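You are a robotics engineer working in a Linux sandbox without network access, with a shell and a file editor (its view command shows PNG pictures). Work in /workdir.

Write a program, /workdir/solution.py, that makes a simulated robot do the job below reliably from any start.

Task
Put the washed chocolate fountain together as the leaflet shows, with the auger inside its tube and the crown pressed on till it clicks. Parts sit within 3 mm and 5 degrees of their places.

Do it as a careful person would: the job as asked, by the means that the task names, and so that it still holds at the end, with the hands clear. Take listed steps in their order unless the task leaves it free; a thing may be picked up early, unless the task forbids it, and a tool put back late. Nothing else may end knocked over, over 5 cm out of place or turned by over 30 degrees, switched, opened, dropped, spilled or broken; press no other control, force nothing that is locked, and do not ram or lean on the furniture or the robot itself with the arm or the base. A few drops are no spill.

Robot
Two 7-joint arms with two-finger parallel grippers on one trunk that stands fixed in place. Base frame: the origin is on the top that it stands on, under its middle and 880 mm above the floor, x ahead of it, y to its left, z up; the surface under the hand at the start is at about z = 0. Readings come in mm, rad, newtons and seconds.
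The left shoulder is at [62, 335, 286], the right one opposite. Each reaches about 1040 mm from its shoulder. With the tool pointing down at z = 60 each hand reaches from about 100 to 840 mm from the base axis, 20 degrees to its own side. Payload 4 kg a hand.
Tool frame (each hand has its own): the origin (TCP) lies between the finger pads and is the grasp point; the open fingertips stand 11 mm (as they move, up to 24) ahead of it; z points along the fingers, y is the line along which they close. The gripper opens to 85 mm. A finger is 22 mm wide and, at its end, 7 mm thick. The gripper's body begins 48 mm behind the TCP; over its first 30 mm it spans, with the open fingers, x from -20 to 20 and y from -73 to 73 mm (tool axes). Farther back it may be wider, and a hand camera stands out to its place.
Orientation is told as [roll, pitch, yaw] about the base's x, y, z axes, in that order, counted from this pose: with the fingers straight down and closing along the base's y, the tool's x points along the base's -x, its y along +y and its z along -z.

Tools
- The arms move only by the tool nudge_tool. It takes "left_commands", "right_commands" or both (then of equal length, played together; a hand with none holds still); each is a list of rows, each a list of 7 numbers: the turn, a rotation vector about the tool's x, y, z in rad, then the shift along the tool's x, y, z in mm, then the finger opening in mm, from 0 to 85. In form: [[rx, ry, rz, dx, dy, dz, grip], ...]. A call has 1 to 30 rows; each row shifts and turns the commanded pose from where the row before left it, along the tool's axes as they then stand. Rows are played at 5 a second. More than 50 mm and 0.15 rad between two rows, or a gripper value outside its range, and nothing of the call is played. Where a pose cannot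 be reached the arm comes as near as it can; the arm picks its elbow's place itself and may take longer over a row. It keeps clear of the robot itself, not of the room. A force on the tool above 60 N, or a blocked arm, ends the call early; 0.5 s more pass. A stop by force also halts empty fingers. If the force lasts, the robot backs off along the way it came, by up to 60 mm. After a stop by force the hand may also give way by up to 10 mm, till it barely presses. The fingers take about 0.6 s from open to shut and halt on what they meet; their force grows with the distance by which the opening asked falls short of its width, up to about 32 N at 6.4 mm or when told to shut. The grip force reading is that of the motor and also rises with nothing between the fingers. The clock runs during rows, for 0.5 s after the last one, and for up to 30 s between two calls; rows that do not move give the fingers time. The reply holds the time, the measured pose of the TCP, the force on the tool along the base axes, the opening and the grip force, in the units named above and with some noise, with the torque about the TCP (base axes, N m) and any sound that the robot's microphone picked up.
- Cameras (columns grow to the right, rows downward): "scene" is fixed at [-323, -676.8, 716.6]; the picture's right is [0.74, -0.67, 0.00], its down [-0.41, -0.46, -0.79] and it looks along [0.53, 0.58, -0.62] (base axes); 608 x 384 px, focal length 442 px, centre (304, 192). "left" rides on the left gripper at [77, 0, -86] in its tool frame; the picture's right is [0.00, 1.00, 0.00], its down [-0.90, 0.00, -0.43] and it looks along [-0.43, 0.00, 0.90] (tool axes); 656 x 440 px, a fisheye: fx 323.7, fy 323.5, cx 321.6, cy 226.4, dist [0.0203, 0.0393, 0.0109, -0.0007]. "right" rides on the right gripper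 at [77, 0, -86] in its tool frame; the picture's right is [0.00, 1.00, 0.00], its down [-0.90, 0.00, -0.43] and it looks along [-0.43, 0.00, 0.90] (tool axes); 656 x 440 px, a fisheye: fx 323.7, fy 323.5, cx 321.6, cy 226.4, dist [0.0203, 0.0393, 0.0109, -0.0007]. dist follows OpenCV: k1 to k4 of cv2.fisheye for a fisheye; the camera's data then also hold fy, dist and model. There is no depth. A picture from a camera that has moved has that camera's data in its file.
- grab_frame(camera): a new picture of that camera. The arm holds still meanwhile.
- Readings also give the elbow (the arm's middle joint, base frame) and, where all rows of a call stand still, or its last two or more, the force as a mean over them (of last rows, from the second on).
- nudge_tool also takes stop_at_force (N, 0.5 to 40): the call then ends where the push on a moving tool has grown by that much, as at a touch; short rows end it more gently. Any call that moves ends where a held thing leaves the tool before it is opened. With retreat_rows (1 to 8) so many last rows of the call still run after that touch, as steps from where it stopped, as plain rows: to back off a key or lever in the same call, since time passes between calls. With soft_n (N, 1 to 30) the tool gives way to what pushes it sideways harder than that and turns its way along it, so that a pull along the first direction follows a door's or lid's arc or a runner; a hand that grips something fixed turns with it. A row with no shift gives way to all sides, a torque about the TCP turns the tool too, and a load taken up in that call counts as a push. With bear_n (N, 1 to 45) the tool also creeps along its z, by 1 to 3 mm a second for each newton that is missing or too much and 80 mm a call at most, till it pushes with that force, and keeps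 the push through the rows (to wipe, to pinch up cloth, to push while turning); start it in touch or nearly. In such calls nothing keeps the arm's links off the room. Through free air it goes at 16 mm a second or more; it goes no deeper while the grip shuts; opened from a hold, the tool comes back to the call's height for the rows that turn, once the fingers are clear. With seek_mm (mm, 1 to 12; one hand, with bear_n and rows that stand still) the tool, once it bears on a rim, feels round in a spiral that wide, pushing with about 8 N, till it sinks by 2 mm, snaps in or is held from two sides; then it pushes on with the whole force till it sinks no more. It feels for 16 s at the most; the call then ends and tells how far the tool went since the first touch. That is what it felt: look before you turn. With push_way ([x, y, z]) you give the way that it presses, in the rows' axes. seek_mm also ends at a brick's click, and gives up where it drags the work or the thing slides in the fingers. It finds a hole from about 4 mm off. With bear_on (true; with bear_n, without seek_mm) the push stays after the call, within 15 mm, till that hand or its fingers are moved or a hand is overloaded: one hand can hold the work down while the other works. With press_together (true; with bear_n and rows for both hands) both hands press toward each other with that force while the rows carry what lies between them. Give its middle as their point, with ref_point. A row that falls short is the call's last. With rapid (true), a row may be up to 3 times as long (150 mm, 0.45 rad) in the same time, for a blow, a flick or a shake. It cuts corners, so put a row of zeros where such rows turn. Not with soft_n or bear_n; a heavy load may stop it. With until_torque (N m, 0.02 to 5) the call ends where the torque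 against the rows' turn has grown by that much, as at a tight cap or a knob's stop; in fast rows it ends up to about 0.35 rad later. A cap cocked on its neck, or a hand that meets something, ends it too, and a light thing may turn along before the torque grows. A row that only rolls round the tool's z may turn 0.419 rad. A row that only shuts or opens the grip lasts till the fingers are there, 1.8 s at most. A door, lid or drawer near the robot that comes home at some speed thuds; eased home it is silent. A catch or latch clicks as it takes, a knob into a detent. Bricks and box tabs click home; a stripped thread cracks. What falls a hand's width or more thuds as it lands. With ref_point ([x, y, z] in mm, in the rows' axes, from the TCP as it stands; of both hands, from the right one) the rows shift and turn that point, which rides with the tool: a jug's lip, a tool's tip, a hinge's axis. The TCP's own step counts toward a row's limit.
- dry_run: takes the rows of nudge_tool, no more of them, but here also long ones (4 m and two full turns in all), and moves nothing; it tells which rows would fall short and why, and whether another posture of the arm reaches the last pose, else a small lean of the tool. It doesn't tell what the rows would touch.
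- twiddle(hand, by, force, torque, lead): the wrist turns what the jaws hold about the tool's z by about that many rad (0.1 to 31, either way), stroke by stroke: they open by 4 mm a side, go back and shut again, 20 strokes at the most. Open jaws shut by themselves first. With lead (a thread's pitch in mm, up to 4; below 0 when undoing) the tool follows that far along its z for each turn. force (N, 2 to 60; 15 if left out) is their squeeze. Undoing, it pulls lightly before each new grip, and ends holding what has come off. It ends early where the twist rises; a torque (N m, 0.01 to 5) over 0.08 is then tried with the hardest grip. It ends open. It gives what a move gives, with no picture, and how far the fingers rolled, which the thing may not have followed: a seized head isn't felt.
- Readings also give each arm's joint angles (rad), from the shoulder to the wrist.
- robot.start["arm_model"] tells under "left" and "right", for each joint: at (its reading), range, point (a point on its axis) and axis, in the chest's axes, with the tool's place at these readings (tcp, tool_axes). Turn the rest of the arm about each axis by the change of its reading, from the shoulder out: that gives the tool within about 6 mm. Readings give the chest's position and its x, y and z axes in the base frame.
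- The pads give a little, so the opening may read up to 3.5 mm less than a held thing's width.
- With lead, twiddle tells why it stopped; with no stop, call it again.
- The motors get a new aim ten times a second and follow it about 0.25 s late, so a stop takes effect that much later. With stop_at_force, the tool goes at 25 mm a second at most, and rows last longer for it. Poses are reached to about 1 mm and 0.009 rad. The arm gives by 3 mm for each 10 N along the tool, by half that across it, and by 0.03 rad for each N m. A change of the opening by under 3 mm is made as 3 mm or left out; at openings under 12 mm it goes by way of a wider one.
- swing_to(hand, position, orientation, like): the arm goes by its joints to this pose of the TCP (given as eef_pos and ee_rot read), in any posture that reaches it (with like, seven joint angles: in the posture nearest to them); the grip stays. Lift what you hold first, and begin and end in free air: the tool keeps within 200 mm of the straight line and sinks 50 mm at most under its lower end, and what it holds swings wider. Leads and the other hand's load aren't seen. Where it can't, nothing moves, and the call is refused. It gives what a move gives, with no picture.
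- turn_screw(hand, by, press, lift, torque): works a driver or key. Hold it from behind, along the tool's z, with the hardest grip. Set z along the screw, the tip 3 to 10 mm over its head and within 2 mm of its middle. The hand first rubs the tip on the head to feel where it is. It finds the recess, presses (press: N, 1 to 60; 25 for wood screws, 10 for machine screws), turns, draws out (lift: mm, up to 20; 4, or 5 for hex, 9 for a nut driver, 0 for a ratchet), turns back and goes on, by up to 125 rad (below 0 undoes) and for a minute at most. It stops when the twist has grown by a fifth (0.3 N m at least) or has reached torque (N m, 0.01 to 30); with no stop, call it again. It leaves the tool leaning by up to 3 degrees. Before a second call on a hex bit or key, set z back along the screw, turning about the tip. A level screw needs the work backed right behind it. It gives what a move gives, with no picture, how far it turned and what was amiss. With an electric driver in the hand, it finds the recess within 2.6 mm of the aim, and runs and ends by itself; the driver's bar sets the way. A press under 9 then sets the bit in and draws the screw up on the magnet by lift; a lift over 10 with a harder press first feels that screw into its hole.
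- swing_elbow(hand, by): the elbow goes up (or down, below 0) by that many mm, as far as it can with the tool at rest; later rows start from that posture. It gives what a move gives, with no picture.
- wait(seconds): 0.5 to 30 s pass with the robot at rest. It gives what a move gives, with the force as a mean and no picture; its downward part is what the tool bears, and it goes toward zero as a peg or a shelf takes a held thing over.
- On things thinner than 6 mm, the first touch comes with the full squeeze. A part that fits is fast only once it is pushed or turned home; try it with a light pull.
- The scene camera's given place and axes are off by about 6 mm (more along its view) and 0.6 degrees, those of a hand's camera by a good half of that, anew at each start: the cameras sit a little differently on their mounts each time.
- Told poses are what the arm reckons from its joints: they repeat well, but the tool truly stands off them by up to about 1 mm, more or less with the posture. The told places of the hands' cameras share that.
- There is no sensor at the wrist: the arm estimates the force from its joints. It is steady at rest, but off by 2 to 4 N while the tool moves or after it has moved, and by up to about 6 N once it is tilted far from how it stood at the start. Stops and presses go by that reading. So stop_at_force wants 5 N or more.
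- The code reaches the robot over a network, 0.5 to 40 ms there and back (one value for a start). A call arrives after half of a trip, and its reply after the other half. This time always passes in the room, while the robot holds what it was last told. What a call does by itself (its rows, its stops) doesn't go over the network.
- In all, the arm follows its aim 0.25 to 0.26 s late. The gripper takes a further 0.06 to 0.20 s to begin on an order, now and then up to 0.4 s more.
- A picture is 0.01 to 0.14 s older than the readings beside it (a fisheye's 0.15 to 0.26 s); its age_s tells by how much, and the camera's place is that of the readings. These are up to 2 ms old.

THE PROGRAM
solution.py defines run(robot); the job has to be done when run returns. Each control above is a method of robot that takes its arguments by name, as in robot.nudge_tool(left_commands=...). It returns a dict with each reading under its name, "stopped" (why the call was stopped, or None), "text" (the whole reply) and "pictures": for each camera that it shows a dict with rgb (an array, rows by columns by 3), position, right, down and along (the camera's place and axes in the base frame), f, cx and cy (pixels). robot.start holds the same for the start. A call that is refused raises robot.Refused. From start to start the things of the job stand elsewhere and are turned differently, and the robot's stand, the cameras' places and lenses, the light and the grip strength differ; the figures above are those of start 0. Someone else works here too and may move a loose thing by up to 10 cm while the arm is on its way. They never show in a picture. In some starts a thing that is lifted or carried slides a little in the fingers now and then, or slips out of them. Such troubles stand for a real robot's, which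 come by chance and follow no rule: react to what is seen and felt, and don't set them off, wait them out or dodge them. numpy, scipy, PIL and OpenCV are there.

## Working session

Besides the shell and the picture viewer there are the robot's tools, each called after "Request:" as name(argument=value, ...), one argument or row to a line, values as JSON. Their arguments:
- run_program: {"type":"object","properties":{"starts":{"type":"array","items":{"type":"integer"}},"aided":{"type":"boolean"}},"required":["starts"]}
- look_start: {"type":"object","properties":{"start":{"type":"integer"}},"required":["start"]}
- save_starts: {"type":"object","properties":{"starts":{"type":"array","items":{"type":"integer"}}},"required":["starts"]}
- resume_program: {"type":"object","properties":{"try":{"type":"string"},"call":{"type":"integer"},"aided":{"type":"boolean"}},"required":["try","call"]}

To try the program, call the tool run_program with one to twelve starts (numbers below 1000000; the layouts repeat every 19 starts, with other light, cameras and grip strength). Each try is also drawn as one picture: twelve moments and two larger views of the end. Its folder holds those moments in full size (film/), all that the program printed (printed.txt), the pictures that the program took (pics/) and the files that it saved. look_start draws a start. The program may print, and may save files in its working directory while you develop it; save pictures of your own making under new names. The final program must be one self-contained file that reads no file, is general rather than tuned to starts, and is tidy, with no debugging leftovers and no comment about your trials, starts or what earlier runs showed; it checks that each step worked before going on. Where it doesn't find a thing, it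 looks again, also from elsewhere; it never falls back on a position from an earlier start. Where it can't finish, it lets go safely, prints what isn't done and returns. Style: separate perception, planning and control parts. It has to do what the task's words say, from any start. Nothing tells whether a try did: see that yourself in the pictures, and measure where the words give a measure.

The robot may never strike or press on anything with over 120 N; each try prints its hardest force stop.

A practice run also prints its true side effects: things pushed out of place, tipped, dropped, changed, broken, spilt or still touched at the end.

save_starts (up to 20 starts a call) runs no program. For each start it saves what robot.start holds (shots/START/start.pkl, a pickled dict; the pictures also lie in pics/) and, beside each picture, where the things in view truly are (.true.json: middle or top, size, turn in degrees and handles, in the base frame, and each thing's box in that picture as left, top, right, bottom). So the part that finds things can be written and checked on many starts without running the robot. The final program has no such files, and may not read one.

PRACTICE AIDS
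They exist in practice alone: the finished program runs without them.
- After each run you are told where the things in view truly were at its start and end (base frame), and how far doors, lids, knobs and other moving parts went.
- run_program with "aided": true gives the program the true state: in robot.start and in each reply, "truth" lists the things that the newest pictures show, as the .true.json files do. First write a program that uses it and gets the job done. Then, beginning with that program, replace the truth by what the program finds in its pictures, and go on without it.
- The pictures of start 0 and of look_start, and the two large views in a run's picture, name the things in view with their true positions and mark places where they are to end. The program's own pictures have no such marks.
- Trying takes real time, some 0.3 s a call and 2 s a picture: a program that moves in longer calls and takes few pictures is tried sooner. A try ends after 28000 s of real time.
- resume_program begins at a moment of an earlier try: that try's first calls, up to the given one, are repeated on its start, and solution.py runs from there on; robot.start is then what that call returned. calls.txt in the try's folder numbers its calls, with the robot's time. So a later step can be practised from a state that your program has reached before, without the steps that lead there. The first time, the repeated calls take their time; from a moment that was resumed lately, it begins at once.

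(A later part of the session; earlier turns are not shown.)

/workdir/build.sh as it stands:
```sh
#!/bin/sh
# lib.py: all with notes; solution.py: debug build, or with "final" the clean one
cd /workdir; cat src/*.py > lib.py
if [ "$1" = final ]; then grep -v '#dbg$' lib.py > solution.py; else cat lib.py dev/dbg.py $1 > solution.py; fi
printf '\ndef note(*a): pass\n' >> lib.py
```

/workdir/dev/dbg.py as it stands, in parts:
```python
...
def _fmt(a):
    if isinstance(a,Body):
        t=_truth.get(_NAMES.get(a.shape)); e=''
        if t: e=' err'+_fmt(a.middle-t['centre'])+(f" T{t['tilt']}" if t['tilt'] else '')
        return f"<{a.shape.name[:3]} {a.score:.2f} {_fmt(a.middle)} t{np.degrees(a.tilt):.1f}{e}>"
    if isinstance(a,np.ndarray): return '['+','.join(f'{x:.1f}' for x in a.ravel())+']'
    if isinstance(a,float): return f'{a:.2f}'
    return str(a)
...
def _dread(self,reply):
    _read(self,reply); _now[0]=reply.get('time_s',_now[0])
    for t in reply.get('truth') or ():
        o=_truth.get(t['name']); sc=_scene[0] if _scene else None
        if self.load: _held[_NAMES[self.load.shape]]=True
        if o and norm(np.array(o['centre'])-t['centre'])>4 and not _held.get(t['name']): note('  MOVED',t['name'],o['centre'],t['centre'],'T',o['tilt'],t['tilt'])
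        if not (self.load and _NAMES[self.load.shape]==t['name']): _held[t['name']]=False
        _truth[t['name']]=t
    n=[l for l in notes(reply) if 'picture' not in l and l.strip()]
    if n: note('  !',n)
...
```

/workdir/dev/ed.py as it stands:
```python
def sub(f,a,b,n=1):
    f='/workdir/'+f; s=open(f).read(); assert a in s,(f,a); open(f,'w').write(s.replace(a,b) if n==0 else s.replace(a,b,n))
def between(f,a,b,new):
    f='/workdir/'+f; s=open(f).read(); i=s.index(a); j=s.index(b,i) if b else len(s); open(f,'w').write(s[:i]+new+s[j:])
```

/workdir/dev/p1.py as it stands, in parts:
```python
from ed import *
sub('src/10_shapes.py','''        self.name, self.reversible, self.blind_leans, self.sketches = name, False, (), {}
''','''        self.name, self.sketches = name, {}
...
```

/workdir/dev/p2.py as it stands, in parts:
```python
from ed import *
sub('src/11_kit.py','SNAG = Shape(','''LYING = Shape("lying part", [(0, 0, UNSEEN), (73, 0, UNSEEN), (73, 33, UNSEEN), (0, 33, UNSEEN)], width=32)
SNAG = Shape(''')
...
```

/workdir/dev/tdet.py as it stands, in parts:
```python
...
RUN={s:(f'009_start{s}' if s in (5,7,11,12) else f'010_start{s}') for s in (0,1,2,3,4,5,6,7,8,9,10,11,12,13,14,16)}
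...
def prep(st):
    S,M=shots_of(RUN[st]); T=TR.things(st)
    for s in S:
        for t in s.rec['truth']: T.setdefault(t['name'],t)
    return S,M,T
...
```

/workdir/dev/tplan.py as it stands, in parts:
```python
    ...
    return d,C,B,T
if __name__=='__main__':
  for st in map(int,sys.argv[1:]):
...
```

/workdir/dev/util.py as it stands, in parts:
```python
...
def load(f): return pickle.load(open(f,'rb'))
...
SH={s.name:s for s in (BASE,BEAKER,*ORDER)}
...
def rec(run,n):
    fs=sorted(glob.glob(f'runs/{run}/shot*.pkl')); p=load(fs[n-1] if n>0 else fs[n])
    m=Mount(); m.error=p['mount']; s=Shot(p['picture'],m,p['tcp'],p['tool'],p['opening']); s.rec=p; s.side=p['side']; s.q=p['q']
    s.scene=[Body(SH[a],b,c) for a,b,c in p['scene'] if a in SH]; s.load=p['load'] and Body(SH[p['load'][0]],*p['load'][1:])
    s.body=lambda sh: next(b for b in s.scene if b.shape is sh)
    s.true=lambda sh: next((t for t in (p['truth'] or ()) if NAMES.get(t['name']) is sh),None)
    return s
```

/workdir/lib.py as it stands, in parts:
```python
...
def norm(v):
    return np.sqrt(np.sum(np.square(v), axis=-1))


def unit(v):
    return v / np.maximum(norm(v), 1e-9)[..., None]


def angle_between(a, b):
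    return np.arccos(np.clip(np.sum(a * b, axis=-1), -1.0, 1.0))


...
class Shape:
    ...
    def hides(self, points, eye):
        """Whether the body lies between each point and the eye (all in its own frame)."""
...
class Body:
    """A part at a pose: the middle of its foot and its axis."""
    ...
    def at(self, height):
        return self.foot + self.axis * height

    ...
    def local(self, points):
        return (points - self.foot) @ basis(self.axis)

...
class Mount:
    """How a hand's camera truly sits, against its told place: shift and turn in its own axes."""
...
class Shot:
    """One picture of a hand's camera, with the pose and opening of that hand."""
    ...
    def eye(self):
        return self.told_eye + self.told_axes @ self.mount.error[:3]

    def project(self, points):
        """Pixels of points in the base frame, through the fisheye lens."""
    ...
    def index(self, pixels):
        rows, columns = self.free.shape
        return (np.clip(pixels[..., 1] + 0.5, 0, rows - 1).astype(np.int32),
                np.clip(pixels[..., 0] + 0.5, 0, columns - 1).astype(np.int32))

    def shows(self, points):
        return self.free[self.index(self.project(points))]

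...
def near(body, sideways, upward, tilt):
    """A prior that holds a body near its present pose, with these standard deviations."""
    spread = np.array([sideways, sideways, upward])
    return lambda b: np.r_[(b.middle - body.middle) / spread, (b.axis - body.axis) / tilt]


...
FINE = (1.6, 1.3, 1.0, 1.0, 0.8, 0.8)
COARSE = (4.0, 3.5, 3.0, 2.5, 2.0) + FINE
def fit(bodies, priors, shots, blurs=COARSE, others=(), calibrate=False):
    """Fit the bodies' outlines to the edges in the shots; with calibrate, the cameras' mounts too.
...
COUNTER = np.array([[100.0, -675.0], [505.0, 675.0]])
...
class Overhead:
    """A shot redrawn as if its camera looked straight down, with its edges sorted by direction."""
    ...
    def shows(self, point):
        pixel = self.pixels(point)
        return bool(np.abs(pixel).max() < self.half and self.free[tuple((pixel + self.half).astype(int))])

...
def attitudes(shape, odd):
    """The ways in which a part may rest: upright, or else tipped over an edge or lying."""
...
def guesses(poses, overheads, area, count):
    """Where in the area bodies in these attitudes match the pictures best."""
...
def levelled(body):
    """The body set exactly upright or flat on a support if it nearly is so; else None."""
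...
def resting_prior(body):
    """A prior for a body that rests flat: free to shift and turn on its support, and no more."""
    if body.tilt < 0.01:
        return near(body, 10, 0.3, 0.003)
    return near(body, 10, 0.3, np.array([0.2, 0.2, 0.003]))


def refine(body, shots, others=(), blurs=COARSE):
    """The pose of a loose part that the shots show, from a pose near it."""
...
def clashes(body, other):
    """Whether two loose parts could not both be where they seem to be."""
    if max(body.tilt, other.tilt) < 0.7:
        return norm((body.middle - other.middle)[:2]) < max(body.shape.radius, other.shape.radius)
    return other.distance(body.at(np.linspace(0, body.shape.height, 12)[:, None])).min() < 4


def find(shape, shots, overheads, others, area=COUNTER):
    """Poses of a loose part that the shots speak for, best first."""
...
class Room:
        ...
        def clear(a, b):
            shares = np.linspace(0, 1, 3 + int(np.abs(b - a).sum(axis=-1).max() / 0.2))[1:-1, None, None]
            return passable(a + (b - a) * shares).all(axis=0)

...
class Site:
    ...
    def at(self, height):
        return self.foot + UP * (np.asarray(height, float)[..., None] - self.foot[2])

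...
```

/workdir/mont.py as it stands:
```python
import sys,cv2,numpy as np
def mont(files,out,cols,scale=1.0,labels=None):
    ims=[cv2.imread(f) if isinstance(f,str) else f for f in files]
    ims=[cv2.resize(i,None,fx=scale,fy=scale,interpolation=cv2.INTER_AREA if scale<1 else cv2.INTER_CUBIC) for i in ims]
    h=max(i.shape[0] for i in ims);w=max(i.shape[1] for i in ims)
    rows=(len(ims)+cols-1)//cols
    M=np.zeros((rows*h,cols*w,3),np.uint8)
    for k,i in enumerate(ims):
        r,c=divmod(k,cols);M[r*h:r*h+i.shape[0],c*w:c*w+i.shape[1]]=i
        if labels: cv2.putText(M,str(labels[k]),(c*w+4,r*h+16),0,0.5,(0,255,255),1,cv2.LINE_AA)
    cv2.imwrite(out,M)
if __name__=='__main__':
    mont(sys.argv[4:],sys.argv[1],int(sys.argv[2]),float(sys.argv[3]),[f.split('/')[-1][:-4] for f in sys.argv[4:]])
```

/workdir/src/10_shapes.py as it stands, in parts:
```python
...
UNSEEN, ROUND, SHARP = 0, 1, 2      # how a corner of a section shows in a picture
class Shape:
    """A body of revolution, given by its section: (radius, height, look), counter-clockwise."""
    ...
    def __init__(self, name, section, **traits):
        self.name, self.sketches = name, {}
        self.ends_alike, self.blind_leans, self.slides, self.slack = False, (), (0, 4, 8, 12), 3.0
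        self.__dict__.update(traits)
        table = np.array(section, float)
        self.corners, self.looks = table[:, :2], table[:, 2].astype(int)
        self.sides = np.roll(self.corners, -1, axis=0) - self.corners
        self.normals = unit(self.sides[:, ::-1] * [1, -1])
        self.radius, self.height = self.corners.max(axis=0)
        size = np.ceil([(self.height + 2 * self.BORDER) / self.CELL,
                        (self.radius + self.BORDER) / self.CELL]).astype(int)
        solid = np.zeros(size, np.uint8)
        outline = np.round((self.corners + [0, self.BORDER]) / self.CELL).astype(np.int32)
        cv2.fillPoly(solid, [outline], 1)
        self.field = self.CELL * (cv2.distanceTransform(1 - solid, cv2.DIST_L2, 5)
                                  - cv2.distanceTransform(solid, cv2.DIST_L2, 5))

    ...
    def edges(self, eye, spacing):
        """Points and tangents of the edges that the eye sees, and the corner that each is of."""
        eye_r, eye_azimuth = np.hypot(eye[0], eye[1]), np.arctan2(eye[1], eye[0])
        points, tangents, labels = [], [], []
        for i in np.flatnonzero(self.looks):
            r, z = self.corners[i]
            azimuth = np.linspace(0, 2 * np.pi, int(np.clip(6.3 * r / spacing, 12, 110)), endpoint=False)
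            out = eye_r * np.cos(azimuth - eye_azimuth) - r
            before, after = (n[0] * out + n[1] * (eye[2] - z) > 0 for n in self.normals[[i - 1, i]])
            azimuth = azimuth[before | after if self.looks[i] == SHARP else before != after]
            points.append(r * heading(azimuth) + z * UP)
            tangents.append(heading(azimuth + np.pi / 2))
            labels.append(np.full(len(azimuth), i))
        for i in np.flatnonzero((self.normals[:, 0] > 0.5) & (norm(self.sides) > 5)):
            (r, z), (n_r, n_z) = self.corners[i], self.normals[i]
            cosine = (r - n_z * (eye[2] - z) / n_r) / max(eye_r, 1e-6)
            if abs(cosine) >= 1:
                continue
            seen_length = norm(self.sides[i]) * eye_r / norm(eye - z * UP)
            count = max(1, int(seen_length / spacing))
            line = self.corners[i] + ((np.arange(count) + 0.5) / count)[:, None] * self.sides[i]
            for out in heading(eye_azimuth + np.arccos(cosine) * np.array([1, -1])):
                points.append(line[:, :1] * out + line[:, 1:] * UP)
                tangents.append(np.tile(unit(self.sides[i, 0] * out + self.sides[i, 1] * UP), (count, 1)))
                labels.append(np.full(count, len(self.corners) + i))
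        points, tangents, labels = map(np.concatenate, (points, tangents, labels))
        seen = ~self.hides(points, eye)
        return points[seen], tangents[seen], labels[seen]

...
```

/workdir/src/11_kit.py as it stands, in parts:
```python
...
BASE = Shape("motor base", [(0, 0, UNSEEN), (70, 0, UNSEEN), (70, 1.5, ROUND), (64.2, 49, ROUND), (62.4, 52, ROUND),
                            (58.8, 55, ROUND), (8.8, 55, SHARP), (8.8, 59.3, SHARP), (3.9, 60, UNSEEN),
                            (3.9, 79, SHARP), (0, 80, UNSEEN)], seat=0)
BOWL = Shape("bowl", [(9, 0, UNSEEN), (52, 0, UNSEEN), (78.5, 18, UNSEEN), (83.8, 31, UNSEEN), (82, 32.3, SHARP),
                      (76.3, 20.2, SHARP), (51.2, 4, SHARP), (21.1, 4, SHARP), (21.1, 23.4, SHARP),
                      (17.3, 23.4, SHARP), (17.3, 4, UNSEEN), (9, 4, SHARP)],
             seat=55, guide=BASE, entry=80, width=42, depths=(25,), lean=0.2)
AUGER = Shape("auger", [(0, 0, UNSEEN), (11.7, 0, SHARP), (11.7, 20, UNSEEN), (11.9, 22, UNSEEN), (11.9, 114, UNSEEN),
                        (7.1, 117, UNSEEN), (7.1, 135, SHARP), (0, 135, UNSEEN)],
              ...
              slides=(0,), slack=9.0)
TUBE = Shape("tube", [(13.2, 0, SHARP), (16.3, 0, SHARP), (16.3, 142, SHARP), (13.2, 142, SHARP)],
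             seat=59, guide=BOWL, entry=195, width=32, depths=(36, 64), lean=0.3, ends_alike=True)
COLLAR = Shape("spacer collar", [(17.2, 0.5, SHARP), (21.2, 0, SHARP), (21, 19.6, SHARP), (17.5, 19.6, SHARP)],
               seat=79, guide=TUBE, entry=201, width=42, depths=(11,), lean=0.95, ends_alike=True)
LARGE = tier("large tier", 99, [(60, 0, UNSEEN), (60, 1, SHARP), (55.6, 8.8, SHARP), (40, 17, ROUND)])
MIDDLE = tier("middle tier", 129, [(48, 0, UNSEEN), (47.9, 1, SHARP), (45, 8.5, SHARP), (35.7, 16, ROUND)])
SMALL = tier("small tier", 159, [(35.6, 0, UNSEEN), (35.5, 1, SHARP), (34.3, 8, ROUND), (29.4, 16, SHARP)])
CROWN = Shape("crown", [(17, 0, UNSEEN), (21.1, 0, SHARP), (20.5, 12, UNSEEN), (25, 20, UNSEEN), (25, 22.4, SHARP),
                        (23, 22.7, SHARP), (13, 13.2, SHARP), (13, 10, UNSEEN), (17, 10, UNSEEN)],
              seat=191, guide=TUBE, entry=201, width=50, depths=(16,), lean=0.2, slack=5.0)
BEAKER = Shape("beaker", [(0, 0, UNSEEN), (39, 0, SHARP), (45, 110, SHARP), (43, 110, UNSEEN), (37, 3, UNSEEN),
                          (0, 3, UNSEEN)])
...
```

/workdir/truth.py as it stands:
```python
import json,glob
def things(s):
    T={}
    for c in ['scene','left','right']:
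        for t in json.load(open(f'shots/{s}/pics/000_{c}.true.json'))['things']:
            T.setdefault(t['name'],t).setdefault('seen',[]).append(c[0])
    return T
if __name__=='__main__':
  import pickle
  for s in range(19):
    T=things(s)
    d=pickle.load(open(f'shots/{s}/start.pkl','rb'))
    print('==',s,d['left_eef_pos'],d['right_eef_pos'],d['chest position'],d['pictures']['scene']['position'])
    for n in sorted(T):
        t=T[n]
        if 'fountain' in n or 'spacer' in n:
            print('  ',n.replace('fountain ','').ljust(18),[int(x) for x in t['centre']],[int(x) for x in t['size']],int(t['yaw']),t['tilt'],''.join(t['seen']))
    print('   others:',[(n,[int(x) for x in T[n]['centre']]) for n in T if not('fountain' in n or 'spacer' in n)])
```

View /workdir/v/a.png

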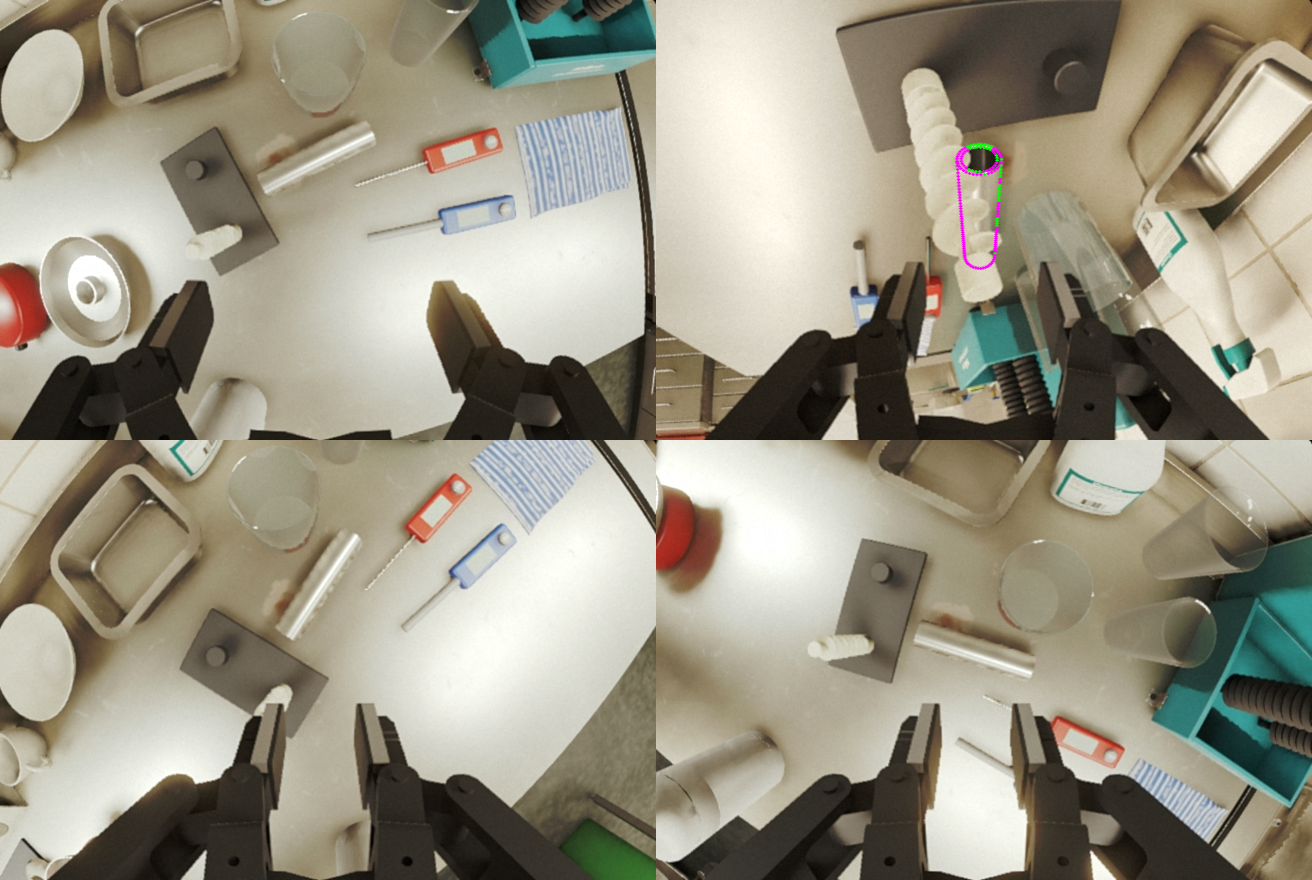

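```bash
cd /workdir && cat > dev/p8.py <<'E'
from ed import *
sub('src/10_shapes.py','''        self.ends_alike, self.blind_leans, self.slides, self.slack = False, (), (0, 4, 8, 12), 3.0
''','''        self.ends_alike, self.blind_leans, self.slides, self.slack = False, (), (0, 4, 8, 12), 3.0
        self.side_on = None
''')
sub('src/10_shapes.py','''        eye_r, eye_azimuth = np.hypot(eye[0], eye[1]), np.arctan2(eye[1], eye[0])
''','''        eye_r, eye_azimuth = np.hypot(eye[0], eye[1]), np.arctan2(eye[1], eye[0])
        if self.side_on and abs(eye[2] - self.height / 2) < 0.55 * eye_r:
            return self.side_on.edges(eye, spacing)
''')
between('src/11_kit.py','AUGER = Shape','TUBE = Shape','''BARE_AUGER = Shape("auger without its flights", [(0, 0, UNSEEN), (11.7, 0, SHARP), (11.7, 22, SHARP), (4.3, 22, UNSEEN),
                                                 (4.3, 123, UNSEEN), (7.1, 123, SHARP), (7.1, 135, SHARP),
                                                 (0, 135, UNSEEN)])
AUGER = Shape("auger", [(0, 0, UNSEEN), (11.7, 0, SHARP), (11.7, 20, UNSEEN), (11.9, 22, UNSEEN), (11.9, 114, ROUND),
                        (7.1, 117, UNSEEN), (7.1, 135, SHARP), (0, 135, UNSEEN)],
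              seat=60, guide=BOWL, entry=80, width=14, depths=(15,), lean=0.1, blind_leans=(0.4, 0.6),
              slides=(0,), slack=9.0, side_on=BARE_AUGER)
''')
sub('dev/dbg.py',"'T',o['tilt'],t['tilt'])","'T',o.get('tilt'),t.get('tilt'))")
sub('dev/dbg.py',"if 'picture' not in l and l.strip()","if 'picture' not in l and l.strip() and l.strip()!='taken'")
sub('dev/dbg.py',"""(f" T{t['tilt']}" if t['tilt'] else '')""","""(f" T{t['tilt']}" if t.get('tilt') else '')""")
E
python3 dev/p8.py && ./build.sh && cat > dev/cands.py <<'E'
"""collect true and false candidates of the long parts -> v/cands_*.pkl"""
from tdet import *
out=[]
def truth_of(S,sh):
    for s in S[::-1]:
        for t in s.rec['truth'] or ():
            if NAMES.get(t['name']) is sh: return t
def collect(tag,S,known,area=COUNTER):
    O=[Overhead(s) for s in S]
    for sh in (TUBE,AUGER):
        t=truth_of(S,sh)
        for odd in (False,True):
            rough=[b for b in guesses(attitudes(sh,odd),O,area,14) if not any(clashes(b,o) for o in known)]
            for k,g in enumerate(rough[:6]):
                b=refine(g,S,known)
                ok=bool(t) and norm(b.middle-t['centre'])<12
                out.append(dict(tag=tag,shape=sh.name,foot=b.foot,axis=b.axis,score=b.score,rank=k,rough=g.score,odd=odd,ok=ok,known=[(o.shape.name,o.foot,o.axis) for o in known],mounts={s.side:s.mount.error.copy() for s in S},gf=g.foot,ga=g.axis))
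        print(tag,sh.name,' | '.join(f"{'**' if c['ok'] else ''}{c['score']:.2f}" for c in out if c['tag']==tag and c['shape']==sh.name),flush=True)
part=int(sys.argv[1])
if part==0:
  for st in RUN:
    S,M,T=prep(st)
    b=guesses(attitudes(BASE,False)[:1],[Overhead(S[1])],COUNTER,1)[0]
    b,=fit([b],[resting_prior(b)],S,(7,6,5)+COARSE,calibrate=True)
    O=[Overhead(s) for s in S]; found=[b]
    for sh in (BOWL,LARGE,MIDDLE,SMALL,CROWN,COLLAR): found.append(find(sh,S,O,found)[0])
    found=fit(found,[resting_prior(b) if levelled(b) else near(b,10,4,.15) for b in found],S,(2.5,2)+FINE,calibrate=True)
    collect((RUN[st],tuple(range(1,9))),S,found)
else:
  for run,sets in {'016_start8':[range(1,11),(11,12),(13,14),(15,16)],'016_start10':[range(1,11),(23,24)],'016_start11':[range(1,11),(55,56),(57,58),(59,60),(62,63),(66,67)],'016_start12':[range(1,11),(25,26),(27,28),(29,30),(33,34),(37,38,39),(40,41)],'012_start0':[range(1,11)],'012_start4':[range(1,11)],'011_start9':[range(1,11)]}.items():
    for ns in sets:
        last=rec(run,max(max(ns),20)); S=[rec(run,n) for n in ns]; ref=rec(run,max(max(ns),11))
        mounts={}
        for n in range(14,45):
            try: p=load(f'runs/{run}/shot{n:03d}.pkl'); mounts[p['side']]=p['mount']
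            except Exception: pass
        for s in S: s.mount.error=mounts.get(s.side,s.mount.error)
        collect((run,tuple(ns)),S,[b for b in ref.scene if b.shape not in (TUBE,AUGER,BEAKER)])
pickle.dump(out,open(f'v/cands_{part}.pkl','wb'))
E
export OMP_NUM_THREADS=1; (timeout 570 python3 dev/cands.py 0 > v/c0.txt 2>&1 &  timeout 570 python3 dev/cands.py 1 > v/c1.txt 2>&1; wait); cut -c1-170 v/c0.txt v/c1.txt | sed 's/(1, 2, 3, 4, 5, 6, 7, 8.*))/S/'
```

```text
('010_start0', S tube 0.22 | 0.19 | 0.13 | 0.25 | 0.29 | 0.23 | **0.58 | 0.39 | 0.21 | 0.17
('010_start0', S auger **0.58 | 0.28 | 0.13 | 0.23 | 0.09 | 0.20 | 0.13 | 0.28 | 0.08 | 0.15 | 0.31
('010_start1', S tube **0.52 | 0.13 | 0.31 | 0.15 | 0.26 | 0.16 | 0.29 | 0.28 | 0.34
('010_start1', S auger **0.52 | 0.32 | 0.20 | 0.23 | 0.25 | 0.28 | 0.31 | 0.16 | 0.16 | 0.25 | 0.12 | 0.25
('010_start2', S tube **0.59 | 0.28 | 0.09 | 0.18 | 0.11 | 0.22 | 0.13 | 0.24 | 0.06 | 0.27 | 0.30
('010_start2', S auger **0.32 | 0.27 | 0.21 | 0.24 | 0.29 | 0.24 | 0.27 | 0.24 | 0.25 | 0.20 | 0.14 | 0.13
('010_start3', S tube **0.58 | 0.27 | 0.24 | 0.15 | 0.21 | 0.23 | 0.36 | 0.37 | 0.23 | 0.31 | 0.29 | 0.30
('010_start3', S auger **0.47 | 0.28 | 0.29 | 0.21 | 0.23 | 0.10 | 0.29 | 0.13 | 0.16 | 0.13 | 0.21 | 0.28
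('010_start4', S tube 0.17 | 0.14 | 0.28 | 0.27 | 0.14 | 0.10 | **0.53 | 0.32 | 0.30 | 0.32 | 0.31 | 0.31
('010_start4', S auger **0.46 | 0.27 | 0.26 | 0.31 | 0.23 | 0.39 | 0.32 | 0.35 | 0.14 | 0.25 | 0.25 | 0.20
('009_start5', S tube **0.45 | 0.25 | 0.17 | 0.24 | 0.13 | 0.11 | 0.15 | 0.27 | 0.25 | 0.40 | 0.36 | 0.28
('009_start5', S auger 0.25 | **0.36 | 0.22 | 0.23 | 0.22 | 0.18 | 0.29 | 0.24 | 0.24 | 0.26 | 0.05 | 0.12
('010_start6', S tube **0.60 | 0.14 | 0.21 | 0.15 | 0.26 | 0.19 | 0.28 | 0.31 | 0.26 | 0.18 | 0.19 | 0.33
('010_start6', S auger **0.47 | 0.36 | 0.29 | 0.36 | 0.17 | 0.09 | 0.24 | 0.28 | 0.22 | 0.16 | 0.22 | 0.12
('009_start7', S tube 0.21 | 0.16 | 0.23 | 0.14 | 0.09 | 0.17 | **0.53 | 0.46 | 0.27 | 0.24 | 0.36 | 0.38
('009_start7', S auger **0.45 | 0.20 | 0.24 | 0.24 | 0.22 | 0.21 | 0.22 | 0.26 | 0.32 | 0.28 | 0.33 | 0.25
('010_start8', S tube 0.25 | 0.22 | 0.14 | 0.13 | 0.11 | 0.13 | **0.28 | 0.38 | 0.37 | 0.24 | 0.31
('010_start8', S auger **0.40 | 0.31 | 0.30 | 0.24 | 0.24 | 0.11 | 0.22 | 0.16 | 0.26 | 0.31 | 0.19 | 0.30
('010_start9', S tube **0.40 | 0.24 | 0.14 | 0.14 | 0.17 | 0.26 | 0.27 | 0.13 | 0.16 | 0.16 | 0.24
('010_start9', S auger **0.50 | 0.14 | 0.25 | 0.22 | 0.29 | 0.26 | 0.27 | 0.28 | 0.29 | 0.17 | 0.13 | 0.22
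('010_start10', S tube **0.57 | 0.27 | 0.14 | 0.15 | 0.28 | 0.18 | 0.16 | 0.21 | 0.14 | 0.21 | 0.13 | 0.13
('010_start10', S auger **0.59 | 0.39 | 0.23 | 0.28 | 0.17 | 0.21 | 0.28 | 0.29 | 0.29 | 0.14 | 0.10 | 0.14
('009_start11', S tube 0.28 | 0.17 | 0.10 | 0.23 | 0.15 | 0.25 | **0.46 | 0.27 | 0.17 | 0.23
('009_start11', S auger **0.55 | 0.29 | 0.33 | 0.21 | 0.26 | 0.21 | 0.29 | 0.28 | 0.38 | 0.23 | 0.19 | 0.14
('009_start12', S tube 0.32 | 0.20 | 0.17 | 0.09 | 0.09 | 0.17 | **0.41 | 0.27 | 0.16 | 0.30 | 0.15 | 0.17
('009_start12', S auger **0.39 | 0.22 | 0.23 | 0.28 | 0.23 | 0.31 | 0.28 | 0.24 | 0.19 | 0.27 | 0.10 | 0.15
('010_start13', S tube **0.51 | 0.27 | 0.26 | 0.29 | 0.23 | 0.24 | 0.25 | 0.18 | 0.22 | 0.25 | 0.20 | 0.36
('010_start13', S auger **0.57 | 0.26 | 0.39 | 0.30 | 0.18 | 0.26 | 0.22 | 0.21 | 0.26 | 0.22 | 0.18 | 0.14
('010_start14', S tube **0.50 | 0.24 | 0.17 | 0.28 | 0.14 | 0.25 | 0.32 | 0.15 | 0.17 | 0.10
('016_start8', S tube 0.28 | 0.15 | 0.21 | 0.16 | 0.22 | 0.19 | **0.27 | 0.38 | 0.30 | 0.37 | 0.31 | 0.30
('016_start8', S auger 0.22 | **0.32 | 0.23 | 0.18 | 0.24 | 0.15 | 0.12 | 0.15 | 0.27 | 0.13 | 0.21 | 0.22
('016_start8', (11, 12)) tube 0.18 | 0.09 | 0.17 | 0.11 | 0.07 | 0.17 | 0.44 | 0.35 | **0.38 | 0.25 | 0.30 | 0.26
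('016_start8', (11, 12)) auger **0.54 | 0.09 | 0.16 | 0.18 | 0.16 | 0.19 | 0.30 | 0.42 | 0.41 | 0.30 | 0.24 | 0.09
('016_start8', (13, 14)) tube 0.06 | 0.11 | 0.11 | 0.08 | 0.07 | 0.13 | 0.38 | 0.30 | 0.42 | 0.33 | 0.38 | 0.33
('016_start8', (13, 14)) auger 0.17 | 0.17 | 0.22 | 0.15 | 0.17 | 0.11 | 0.38 | 0.09 | 0.13 | 0.32 | 0.22 | 0.18
('016_start8', (15, 16)) tube 0.10 | 0.28 | 0.14 | 0.11 | 0.31 | 0.11 | 0.21 | 0.21 | **0.22 | 0.28 | 0.18 | 0.18
('016_start8', (15, 16)) auger **0.48 | 0.19 | 0.14 | 0.24 | 0.14 | 0.08 | 0.19 | 0.23 | 0.24 | 0.34 | 0.10 | 0.21
('016_start10', S tube **0.59 | 0.24 | 0.12 | 0.12 | 0.25 | 0.26 | 0.22 | 0.09 | 0.16 | 0.26 | 0.09 | 0.16
('016_start10', S auger **0.63 | 0.34 | 0.27 | 0.08 | 0.19 | 0.16 | 0.16 | 0.15 | 0.09 | 0.19 | 0.05 | 0.13
('016_start10', (23, 24)) tube **0.57 | 0.14 | 0.14 | 0.08 | 0.08 | 0.08 | 0.38 | 0.41 | 0.38 | 0.14 | 0.18 | 0.15
('016_start10', (23, 24)) auger **0.52 | 0.24 | 0.31 | 0.16 | 0.14 | 0.09 | 0.14 | 0.25 | 0.05 | 0.08 | 0.14 | 0.11
('016_start11', S tube 0.24 | 0.25 | 0.16 | 0.13 | 0.23 | 0.08 | **0.46 | 0.15 | 0.13 | 0.15 | 0.25 | 0.11
('016_start11', S auger **0.44 | 0.31 | 0.19 | 0.20 | 0.17 | 0.22 | 0.36 | 0.14 | 0.11 | 0.14 | 0.20 | 0.11
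('016_start11', (55, 56)) tube 0.16 | 0.07 | 0.09 | 0.09 | 0.07 | 0.08 | **0.43 | 0.40 | 0.33 | 0.40 | 0.35 | 0.36
('016_start11', (55, 56)) auger **0.48 | 0.14 | 0.32 | 0.14 | 0.12 | 0.09 | 0.43 | 0.43 | 0.36 | 0.34 | 0.18 | 0.30
('016_start11', (57, 58)) tube 0.10 | 0.10 | 0.27 | 0.12 | 0.13 | 0.07 | 0.45 | **0.42 | 0.39 | 0.36 | 0.14 | 0.37
('016_start11', (57, 58)) auger **0.48 | 0.22 | 0.17 | 0.18 | 0.15 | 0.17 | 0.42 | 0.15 | 0.09 | 0.32 | 0.07 | 0.07
('016_start11', (59, 60)) tube 0.11 | 0.14 | 0.08 | 0.11 | 0.14 | 0.23 | 0.21 | **0.47 | 0.21 | 0.13 | 0.24 | 0.13
('016_start11', (59, 60)) auger 0.13 | 0.12 | 0.10 | 0.13 | 0.06 | 0.11 | 0.25 | 0.26 | 0.42 | 0.08 | 0.20 | 0.18
('016_start11', (62, 63)) tube 0.18 | 0.04 | 0.11 | 0.10 | 0.09 | 0.06 | 0.40 | 0.43 | **0.40 | 0.34 | 0.32 | 0.24
('016_start11', (62, 63)) auger **0.42 | 0.12 | 0.28 | 0.23 | 0.13 | 0.10 | 0.09 | 0.13 | 0.42 | 0.22 | 0.47 | 0.27
('016_start11', (66, 67)) tube 0.15 | 0.17 | 0.08 | 0.07 | 0.11 | 0.11 | **0.44 | 0.34 | 0.40 | 0.15 | 0.16 | 0.27
('016_start11', (66, 67)) auger **0.46 | 0.32 | 0.20 | 0.14 | 0.16 | 0.13 | 0.29 | 0.21 | 0.10 | 0.36 | 0.22 | 0.17
('016_start12', S tube 0.26 | 0.18 | 0.22 | 0.20 | 0.16 | 0.12 | **0.41 | 0.14 | 0.24 | 0.17 | 0.16 | 0.13
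('016_start12', S auger **0.50 | 0.19 | 0.28 | 0.17 | 0.29 | 0.22 | 0.06 | 0.19 | 0.16 | 0.19 | 0.13 | 0.15
('016_start12', (25, 26)) tube **0.56 | 0.15 | 0.09 | 0.20 | 0.10 | 0.25 | 0.10 | 0.30 | 0.41 | 0.44 | 0.24
('016_start12', (25, 26)) auger 0.38 | 0.17 | 0.14 | 0.11 | 0.14 | 0.23 | **0.42 | 0.08 | 0.15 | 0.10 | 0.27 | 0.21
('016_start12', (27, 28)) tube 0.07 | 0.07 | **0.41 | 0.06 | 0.03 | 0.14 | 0.08 | 0.02 | 0.07 | 0.29 | 0.11 | 0.06
('016_start12', (27, 28)) auger 0.09 | 0.07 | 0.10 | 0.12 | 0.17 | 0.09 | **0.44 | 0.18 | 0.24 | 0.12 | 0.19 | 0.19
('016_start12', (29, 30)) tube **0.47 | 0.10 | 0.12 | 0.23 | 0.08 | 0.09 | 0.10 | 0.31 | 0.16 | 0.38 | 0.30 | 0.12
('016_start12', (29, 30)) auger 0.20 | 0.26 | 0.11 | 0.23 | 0.24 | 0.12 | 0.20 | **0.18 | 0.35 | 0.18 | 0.13 | 0.17
('016_start12', (33, 34)) tube **0.58 | 0.13 | 0.28 | 0.14 | 0.13 | 0.12 | 0.36 | 0.20 | 0.41 | 0.37 | 0.21 | 0.13
('016_start12', (33, 34)) auger 0.16 | 0.24 | 0.33 | 0.15 | 0.10 | 0.12 | 0.16 | 0.26 | 0.10 | 0.15 | **0.30 | 0.11
('016_start12', (37, 38, 39)) tube **0.53 | 0.29 | 0.10 | 0.14 | 0.11 | 0.12 | 0.28 | 0.24 | 0.22 | 0.39 | 0.14 | 0.20
('016_start12', (37, 38, 39)) auger 0.29 | 0.19 | 0.18 | 0.25 | 0.10 | 0.17 | **0.46 | 0.17 | 0.30 | 0.09 | 0.19 | 0.08
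('016_start12', (40, 41)) tube **0.71 | 0.20 | 0.14 | 0.08 | 0.11 | 0.19 | 0.14 | 0.25 | 0.18 | 0.19 | 0.07 | 0.10
('016_start12', (40, 41)) auger 0.32 | 0.27 | 0.12 | 0.21 | 0.14 | 0.19 | **0.35 | 0.11 | 0.24 | 0.32 | 0.16 | 0.29
('012_start0', S tube 0.13 | 0.13 | 0.21 | 0.19 | 0.11 | 0.24 | **0.50 | 0.34 | 0.11 | 0.25 | 0.20 | 0.13
('012_start0', S auger **0.57 | 0.18 | 0.29 | 0.17 | 0.18 | 0.27 | 0.14 | 0.21 | 0.13 | 0.18 | 0.11 | 0.35
('012_start4', S tube 0.27 | 0.14 | 0.16 | 0.24 | 0.20 | 0.19 | **0.56 | 0.31 | 0.32 | 0.15 | 0.25 | 0.32
('012_start4', S auger 0.28 | 0.24 | 0.29 | **0.37 | 0.19 | 0.20 | 0.29 | 0.27 | 0.26 | 0.23 | 0.43 | 0.28
('011_start9', S tube **0.43 | 0.14 | 0.21 | 0.26 | 0.13 | 0.26 | 0.25 | 0.15 | 0.17 | 0.25
('011_start9', S auger **0.52 | 0.29 | 0.18 | 0.17 | 0.12 | 0.26 | 0.16 | 0.14 | 0.16 | 0.08 | 0.17 | 0.06
```

```bash
cd /workdir && export OMP_NUM_THREADS=1; (nohup python3 dev/cands.py 0 > v/c0.txt 2>&1 &) ; cat > dev/strips.py <<'E'
from util import *
SH[BARE_AUGER.name]=BARE_AUGER
_c={}
def shots_for(c):
    run,ns=c['tag']
    if (run,ns) not in _c:
        _c.clear(); S=[]
        for n in ns:
            p=load(sorted(glob.glob(f'runs/{run}/shot*.pkl'))[n-1]); m=Mount(); m.error=c['mounts'][p['side']]
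            S.append(Shot(p['picture'],m,p['tcp'],p['tool'],p['opening']))
        _c[run,ns]=S
    return _c[run,ns]
def body(c): return Body(SH[c['shape']],c['foot'],c['axis'],c['score'])
def known(c): return [Body(SH[a],b,d) for a,b,d in c['known']]
def strip(b,s,al,ac):
    side=unit(np.cross(b.axis,s.eye-b.middle))
    P=b.at(al[:,None,None])+ac[:,None]*side
    px=s.project(P).astype(np.float32)
    return cv2.remap(s.rgb,px,None,cv2.INTER_LINEAR), s.free[s.index(px)]
if __name__=='__main__':
    C=load('v/cands_1.pkl'); name=sys.argv[1]
    rows={True:[],False:[]}
    for c in C:
        if c['shape']!=name or not(c['ok'] or c['score']>0.33): continue
        b=body(c); S=[s for s in shots_for(c) if s.shows(b.at(np.linspace(0,135,9)[:,None])).mean()>0.8]
        S.sort(key=lambda s:norm(s.eye-b.middle))
        for s in S[:2 if c['ok'] else 1]:
            im,_=strip(b,s,np.arange(-12,155,.8),np.arange(-22,22.1,.8)); im=np.ascontiguousarray(im[...,::-1].astype(np.uint8))
            cv2.putText(im,f"{c['score']:.2f}",(2,10),0,.35,(0,255,255)); cv2.putText(im,f"{np.degrees(angle_between(unit(s.eye-b.middle),b.axis)):.0f}",(2,205),0,.35,(0,255,255))
            rows[c['ok']].append(im)
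    t=rows[True][:52]; t+=[t[0]*0]*(-len(t)%26)
    mont(t+rows[False][:52],'v/a.png',26)
E
python3 dev/strips.py tube; cp v/a.png v/b.png; python3 dev/strips.py auger
```

```text
(no output)
```

View /workdir/v/b.png

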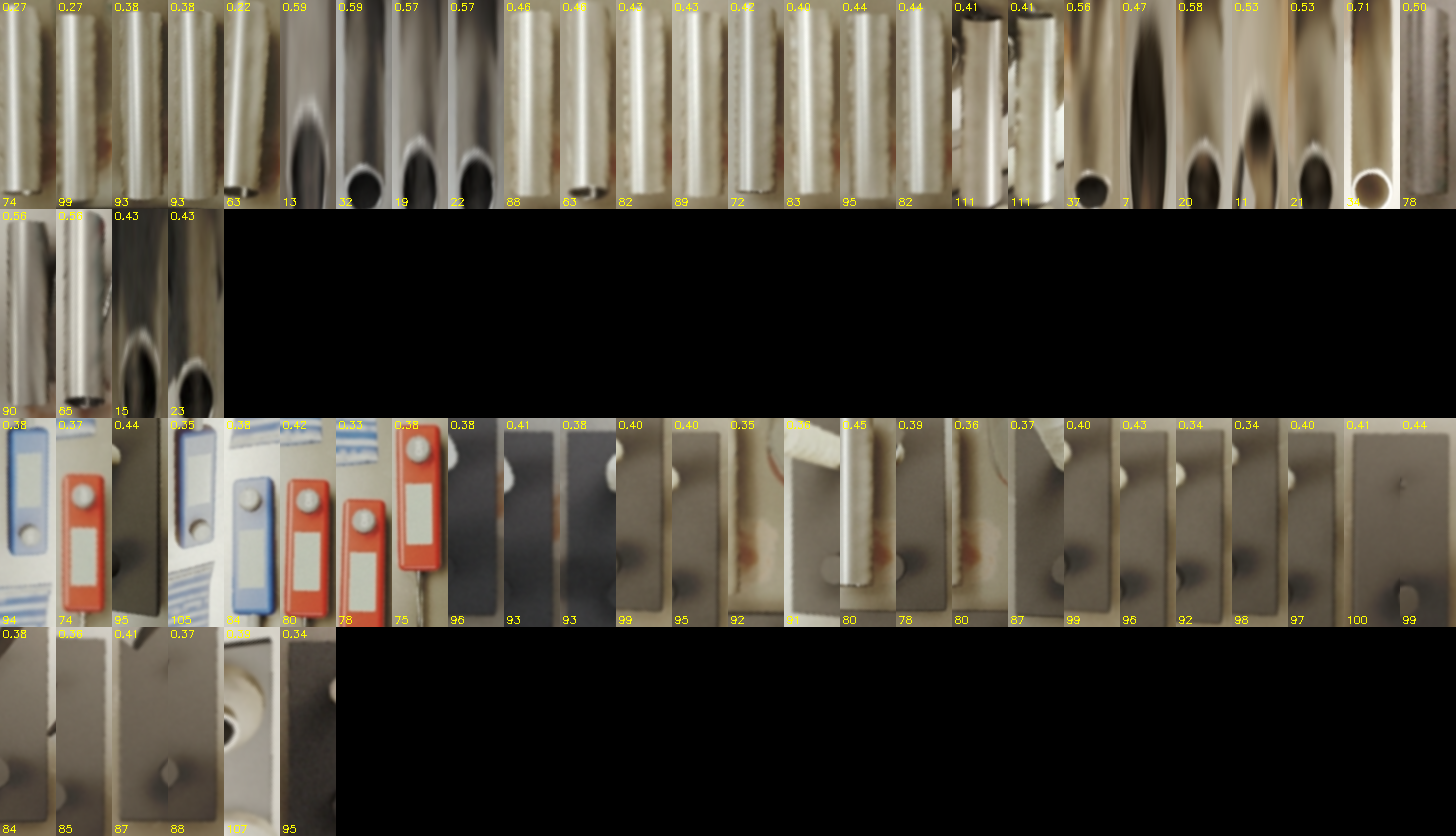

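View /workdir/v/a.png

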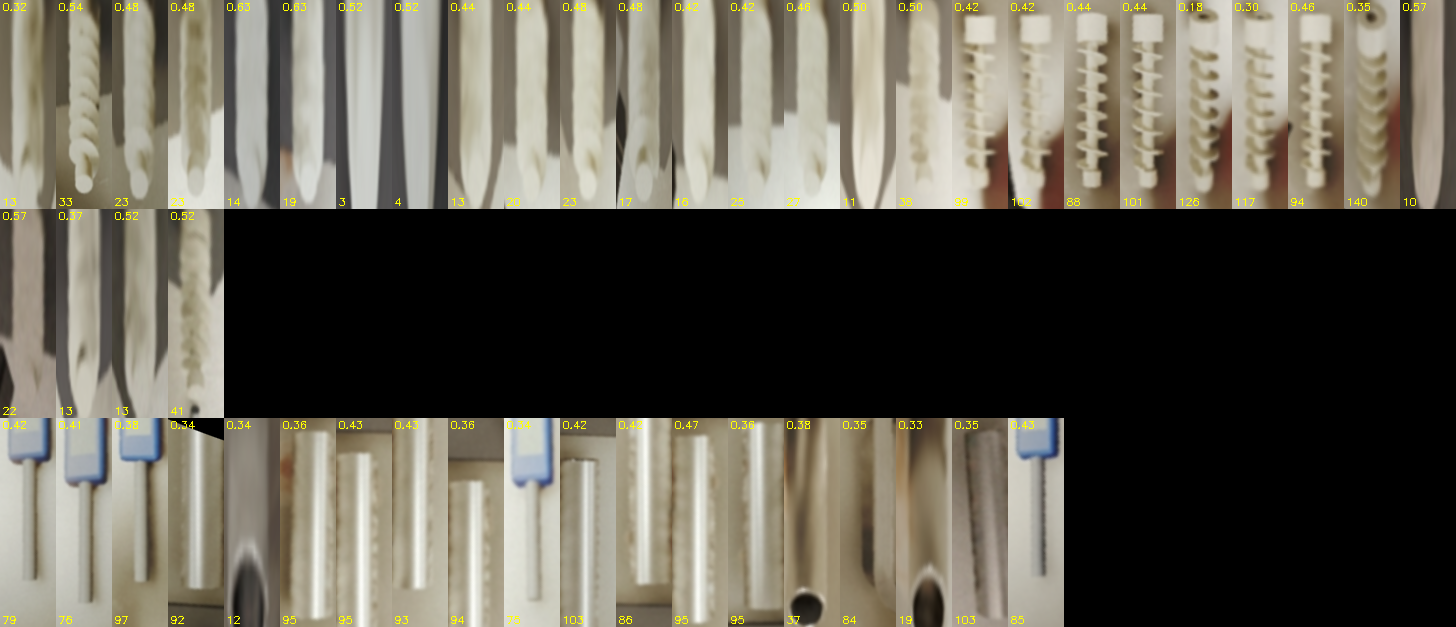

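```bash
cd /workdir && cat > dev/feat.py <<'E'
from strips import *
def feats(b,S,others):
    out=[]
    H,R=b.shape.height,b.shape.radius
    al=np.arange(4,H-3,1.5); ac=np.linspace(-.8,.8,11)*R
    for s in S:
        cs=abs(unit(s.eye-b.middle)@b.axis)
        im,free=strip(b,s,al,ac)
        P=b.at(al[:,None])
        vis=free.all(axis=1)
        for o in others: vis&=~o.shape.hides(o.local(P),o.local(s.eye))
        if vis.mean()<.7 or cs>.98: continue
        im=im[vis]+8; lum=im.mean(axis=2); z=al[vis]
        ref=np.median(s.rgb[s.free][::7],axis=0)+8
        ch=np.log(im/ref); ch=norm(ch-ch.mean(axis=2,keepdims=True))
        L=lum/ref.mean()
        light=np.percentile(L[:,3:8].max(axis=1),20)
        mid=(z>24)&(z<121)
        d=(L-cv2.GaussianBlur(L,(1,0),sigmaX=1,sigmaY=6))[mid]
        ribs=np.abs(np.exp(2j*np.pi*z[mid]/float(PITCH))@d).mean()/mid.sum()*2/L.mean()
        prof=np.median(L,axis=0)
        streak=(prof[1:-1].max()-max(prof[:prof[1:-1].argmax()+1].min(),prof[prof[1:-1].argmax()+2:].min()))/L.mean()
        uneven=np.abs(L-prof).mean()/L.mean()
        out.append([cs,np.percentile(ch,75),light,ribs,streak,uneven,norm(s.eye-b.middle)])
    return np.array(out).reshape(-1,7)
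PITCH=14.5
if __name__=='__main__':
    C=[c for f in sorted(glob.glob('v/cands_*.pkl')) for c in load(f)]
    for c in C:
        if c['ok'] or c['score']>0.27: c['f']=feats(body(c),shots_for(c),known(c))
    C=[c for c in C if 'f' in c]; pickle.dump(C,open('v/feats.pkl','wb'))
    for name in ('tube','auger'):
      for side in (True,False):
        for ok in (True,False):
            F=np.vstack([c['f'] for c in C if c['shape']==name and c['ok']==ok]); F=F[(F[:,0]<.6)==side]
            print(name,'side' if side else 'end ',ok,len(F),' | '.join(f"{n} "+' '.join(f'{v:.2f}' for v in np.percentile(F[:,k],[0,10,50,90,100])) for k,n in ((1,'col'),(2,'light'),(3,'ribs'),(4,'streak'),(5,'unev'))))
E
sleep 420; cat v/c0.txt | wc -l; ls v/cands*
```

```text
23
v/cands_1.pkl
```

```bash
cd /workdir && export OMP_NUM_THREADS=1; while [ ! -f v/cands_0.pkl ]; do sleep 5; done; time python3 dev/feat.py
```

```text
tube side True 39 col 0.04 0.06 0.09 0.13 0.14 | light 0.70 0.88 1.10 1.41 1.68 | ribs 0.00 0.00 0.00 0.01 0.02 | streak -0.19 -0.01 0.25 0.44 0.58 | unev 0.02 0.03 0.05 0.11 0.16
tube side False 168 col 0.02 0.04 0.09 0.25 0.84 | light 0.29 0.41 0.60 1.05 1.40 | ribs 0.00 0.00 0.01 0.03 0.07 | streak -0.60 -0.05 0.01 0.09 0.36 | unev 0.02 0.07 0.12 0.22 0.33
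tube end  True 37 col 0.03 0.05 0.09 0.18 0.21 | light 0.44 0.50 0.74 1.31 1.75 | ribs 0.00 0.00 0.01 0.04 0.05 | streak -0.24 -0.08 -0.01 0.28 0.70 | unev 0.06 0.07 0.15 0.24 0.27
tube end  False 43 col 0.05 0.08 0.43 0.63 0.72 | light 0.25 0.48 0.88 1.20 1.36 | ribs 0.00 0.01 0.02 0.04 0.06 | streak -0.35 -0.02 0.12 0.23 0.27 | unev 0.05 0.08 0.14 0.23 0.33
auger side True 7 col 0.05 0.07 0.09 0.11 0.11 | light 1.13 1.13 1.14 1.31 1.36 | ribs 0.02 0.04 0.09 0.14 0.14 | streak 0.02 0.06 0.15 0.30 0.31 | unev 0.06 0.09 0.13 0.16 0.16
auger side False 85 col 0.03 0.05 0.09 0.17 0.68 | light 0.32 0.37 1.11 1.41 1.75 | ribs 0.00 0.00 0.01 0.02 0.05 | streak -0.20 -0.03 0.04 0.40 0.67 | unev 0.02 0.04 0.07 0.13 0.23
auger end  True 35 col 0.02 0.03 0.08 0.10 0.12 | light 0.98 1.18 1.30 1.39 1.43 | ribs 0.00 0.00 0.01 0.02 0.08 | streak -0.05 -0.02 -0.00 0.01 0.03 | unev 0.01 0.02 0.03 0.06 0.12
auger end  False 87 col 0.03 0.07 0.23 0.64 0.81 | light 0.27 0.61 0.84 1.22 1.42 | ribs 0.00 0.00 0.01 0.04 0.07 | streak -0.19 -0.03 0.03 0.18 0.25 | unev 0.03 0.07 0.13 0.19 0.41
real	0m19.513s
user	0m18.944s
sys	0m0.492s
```

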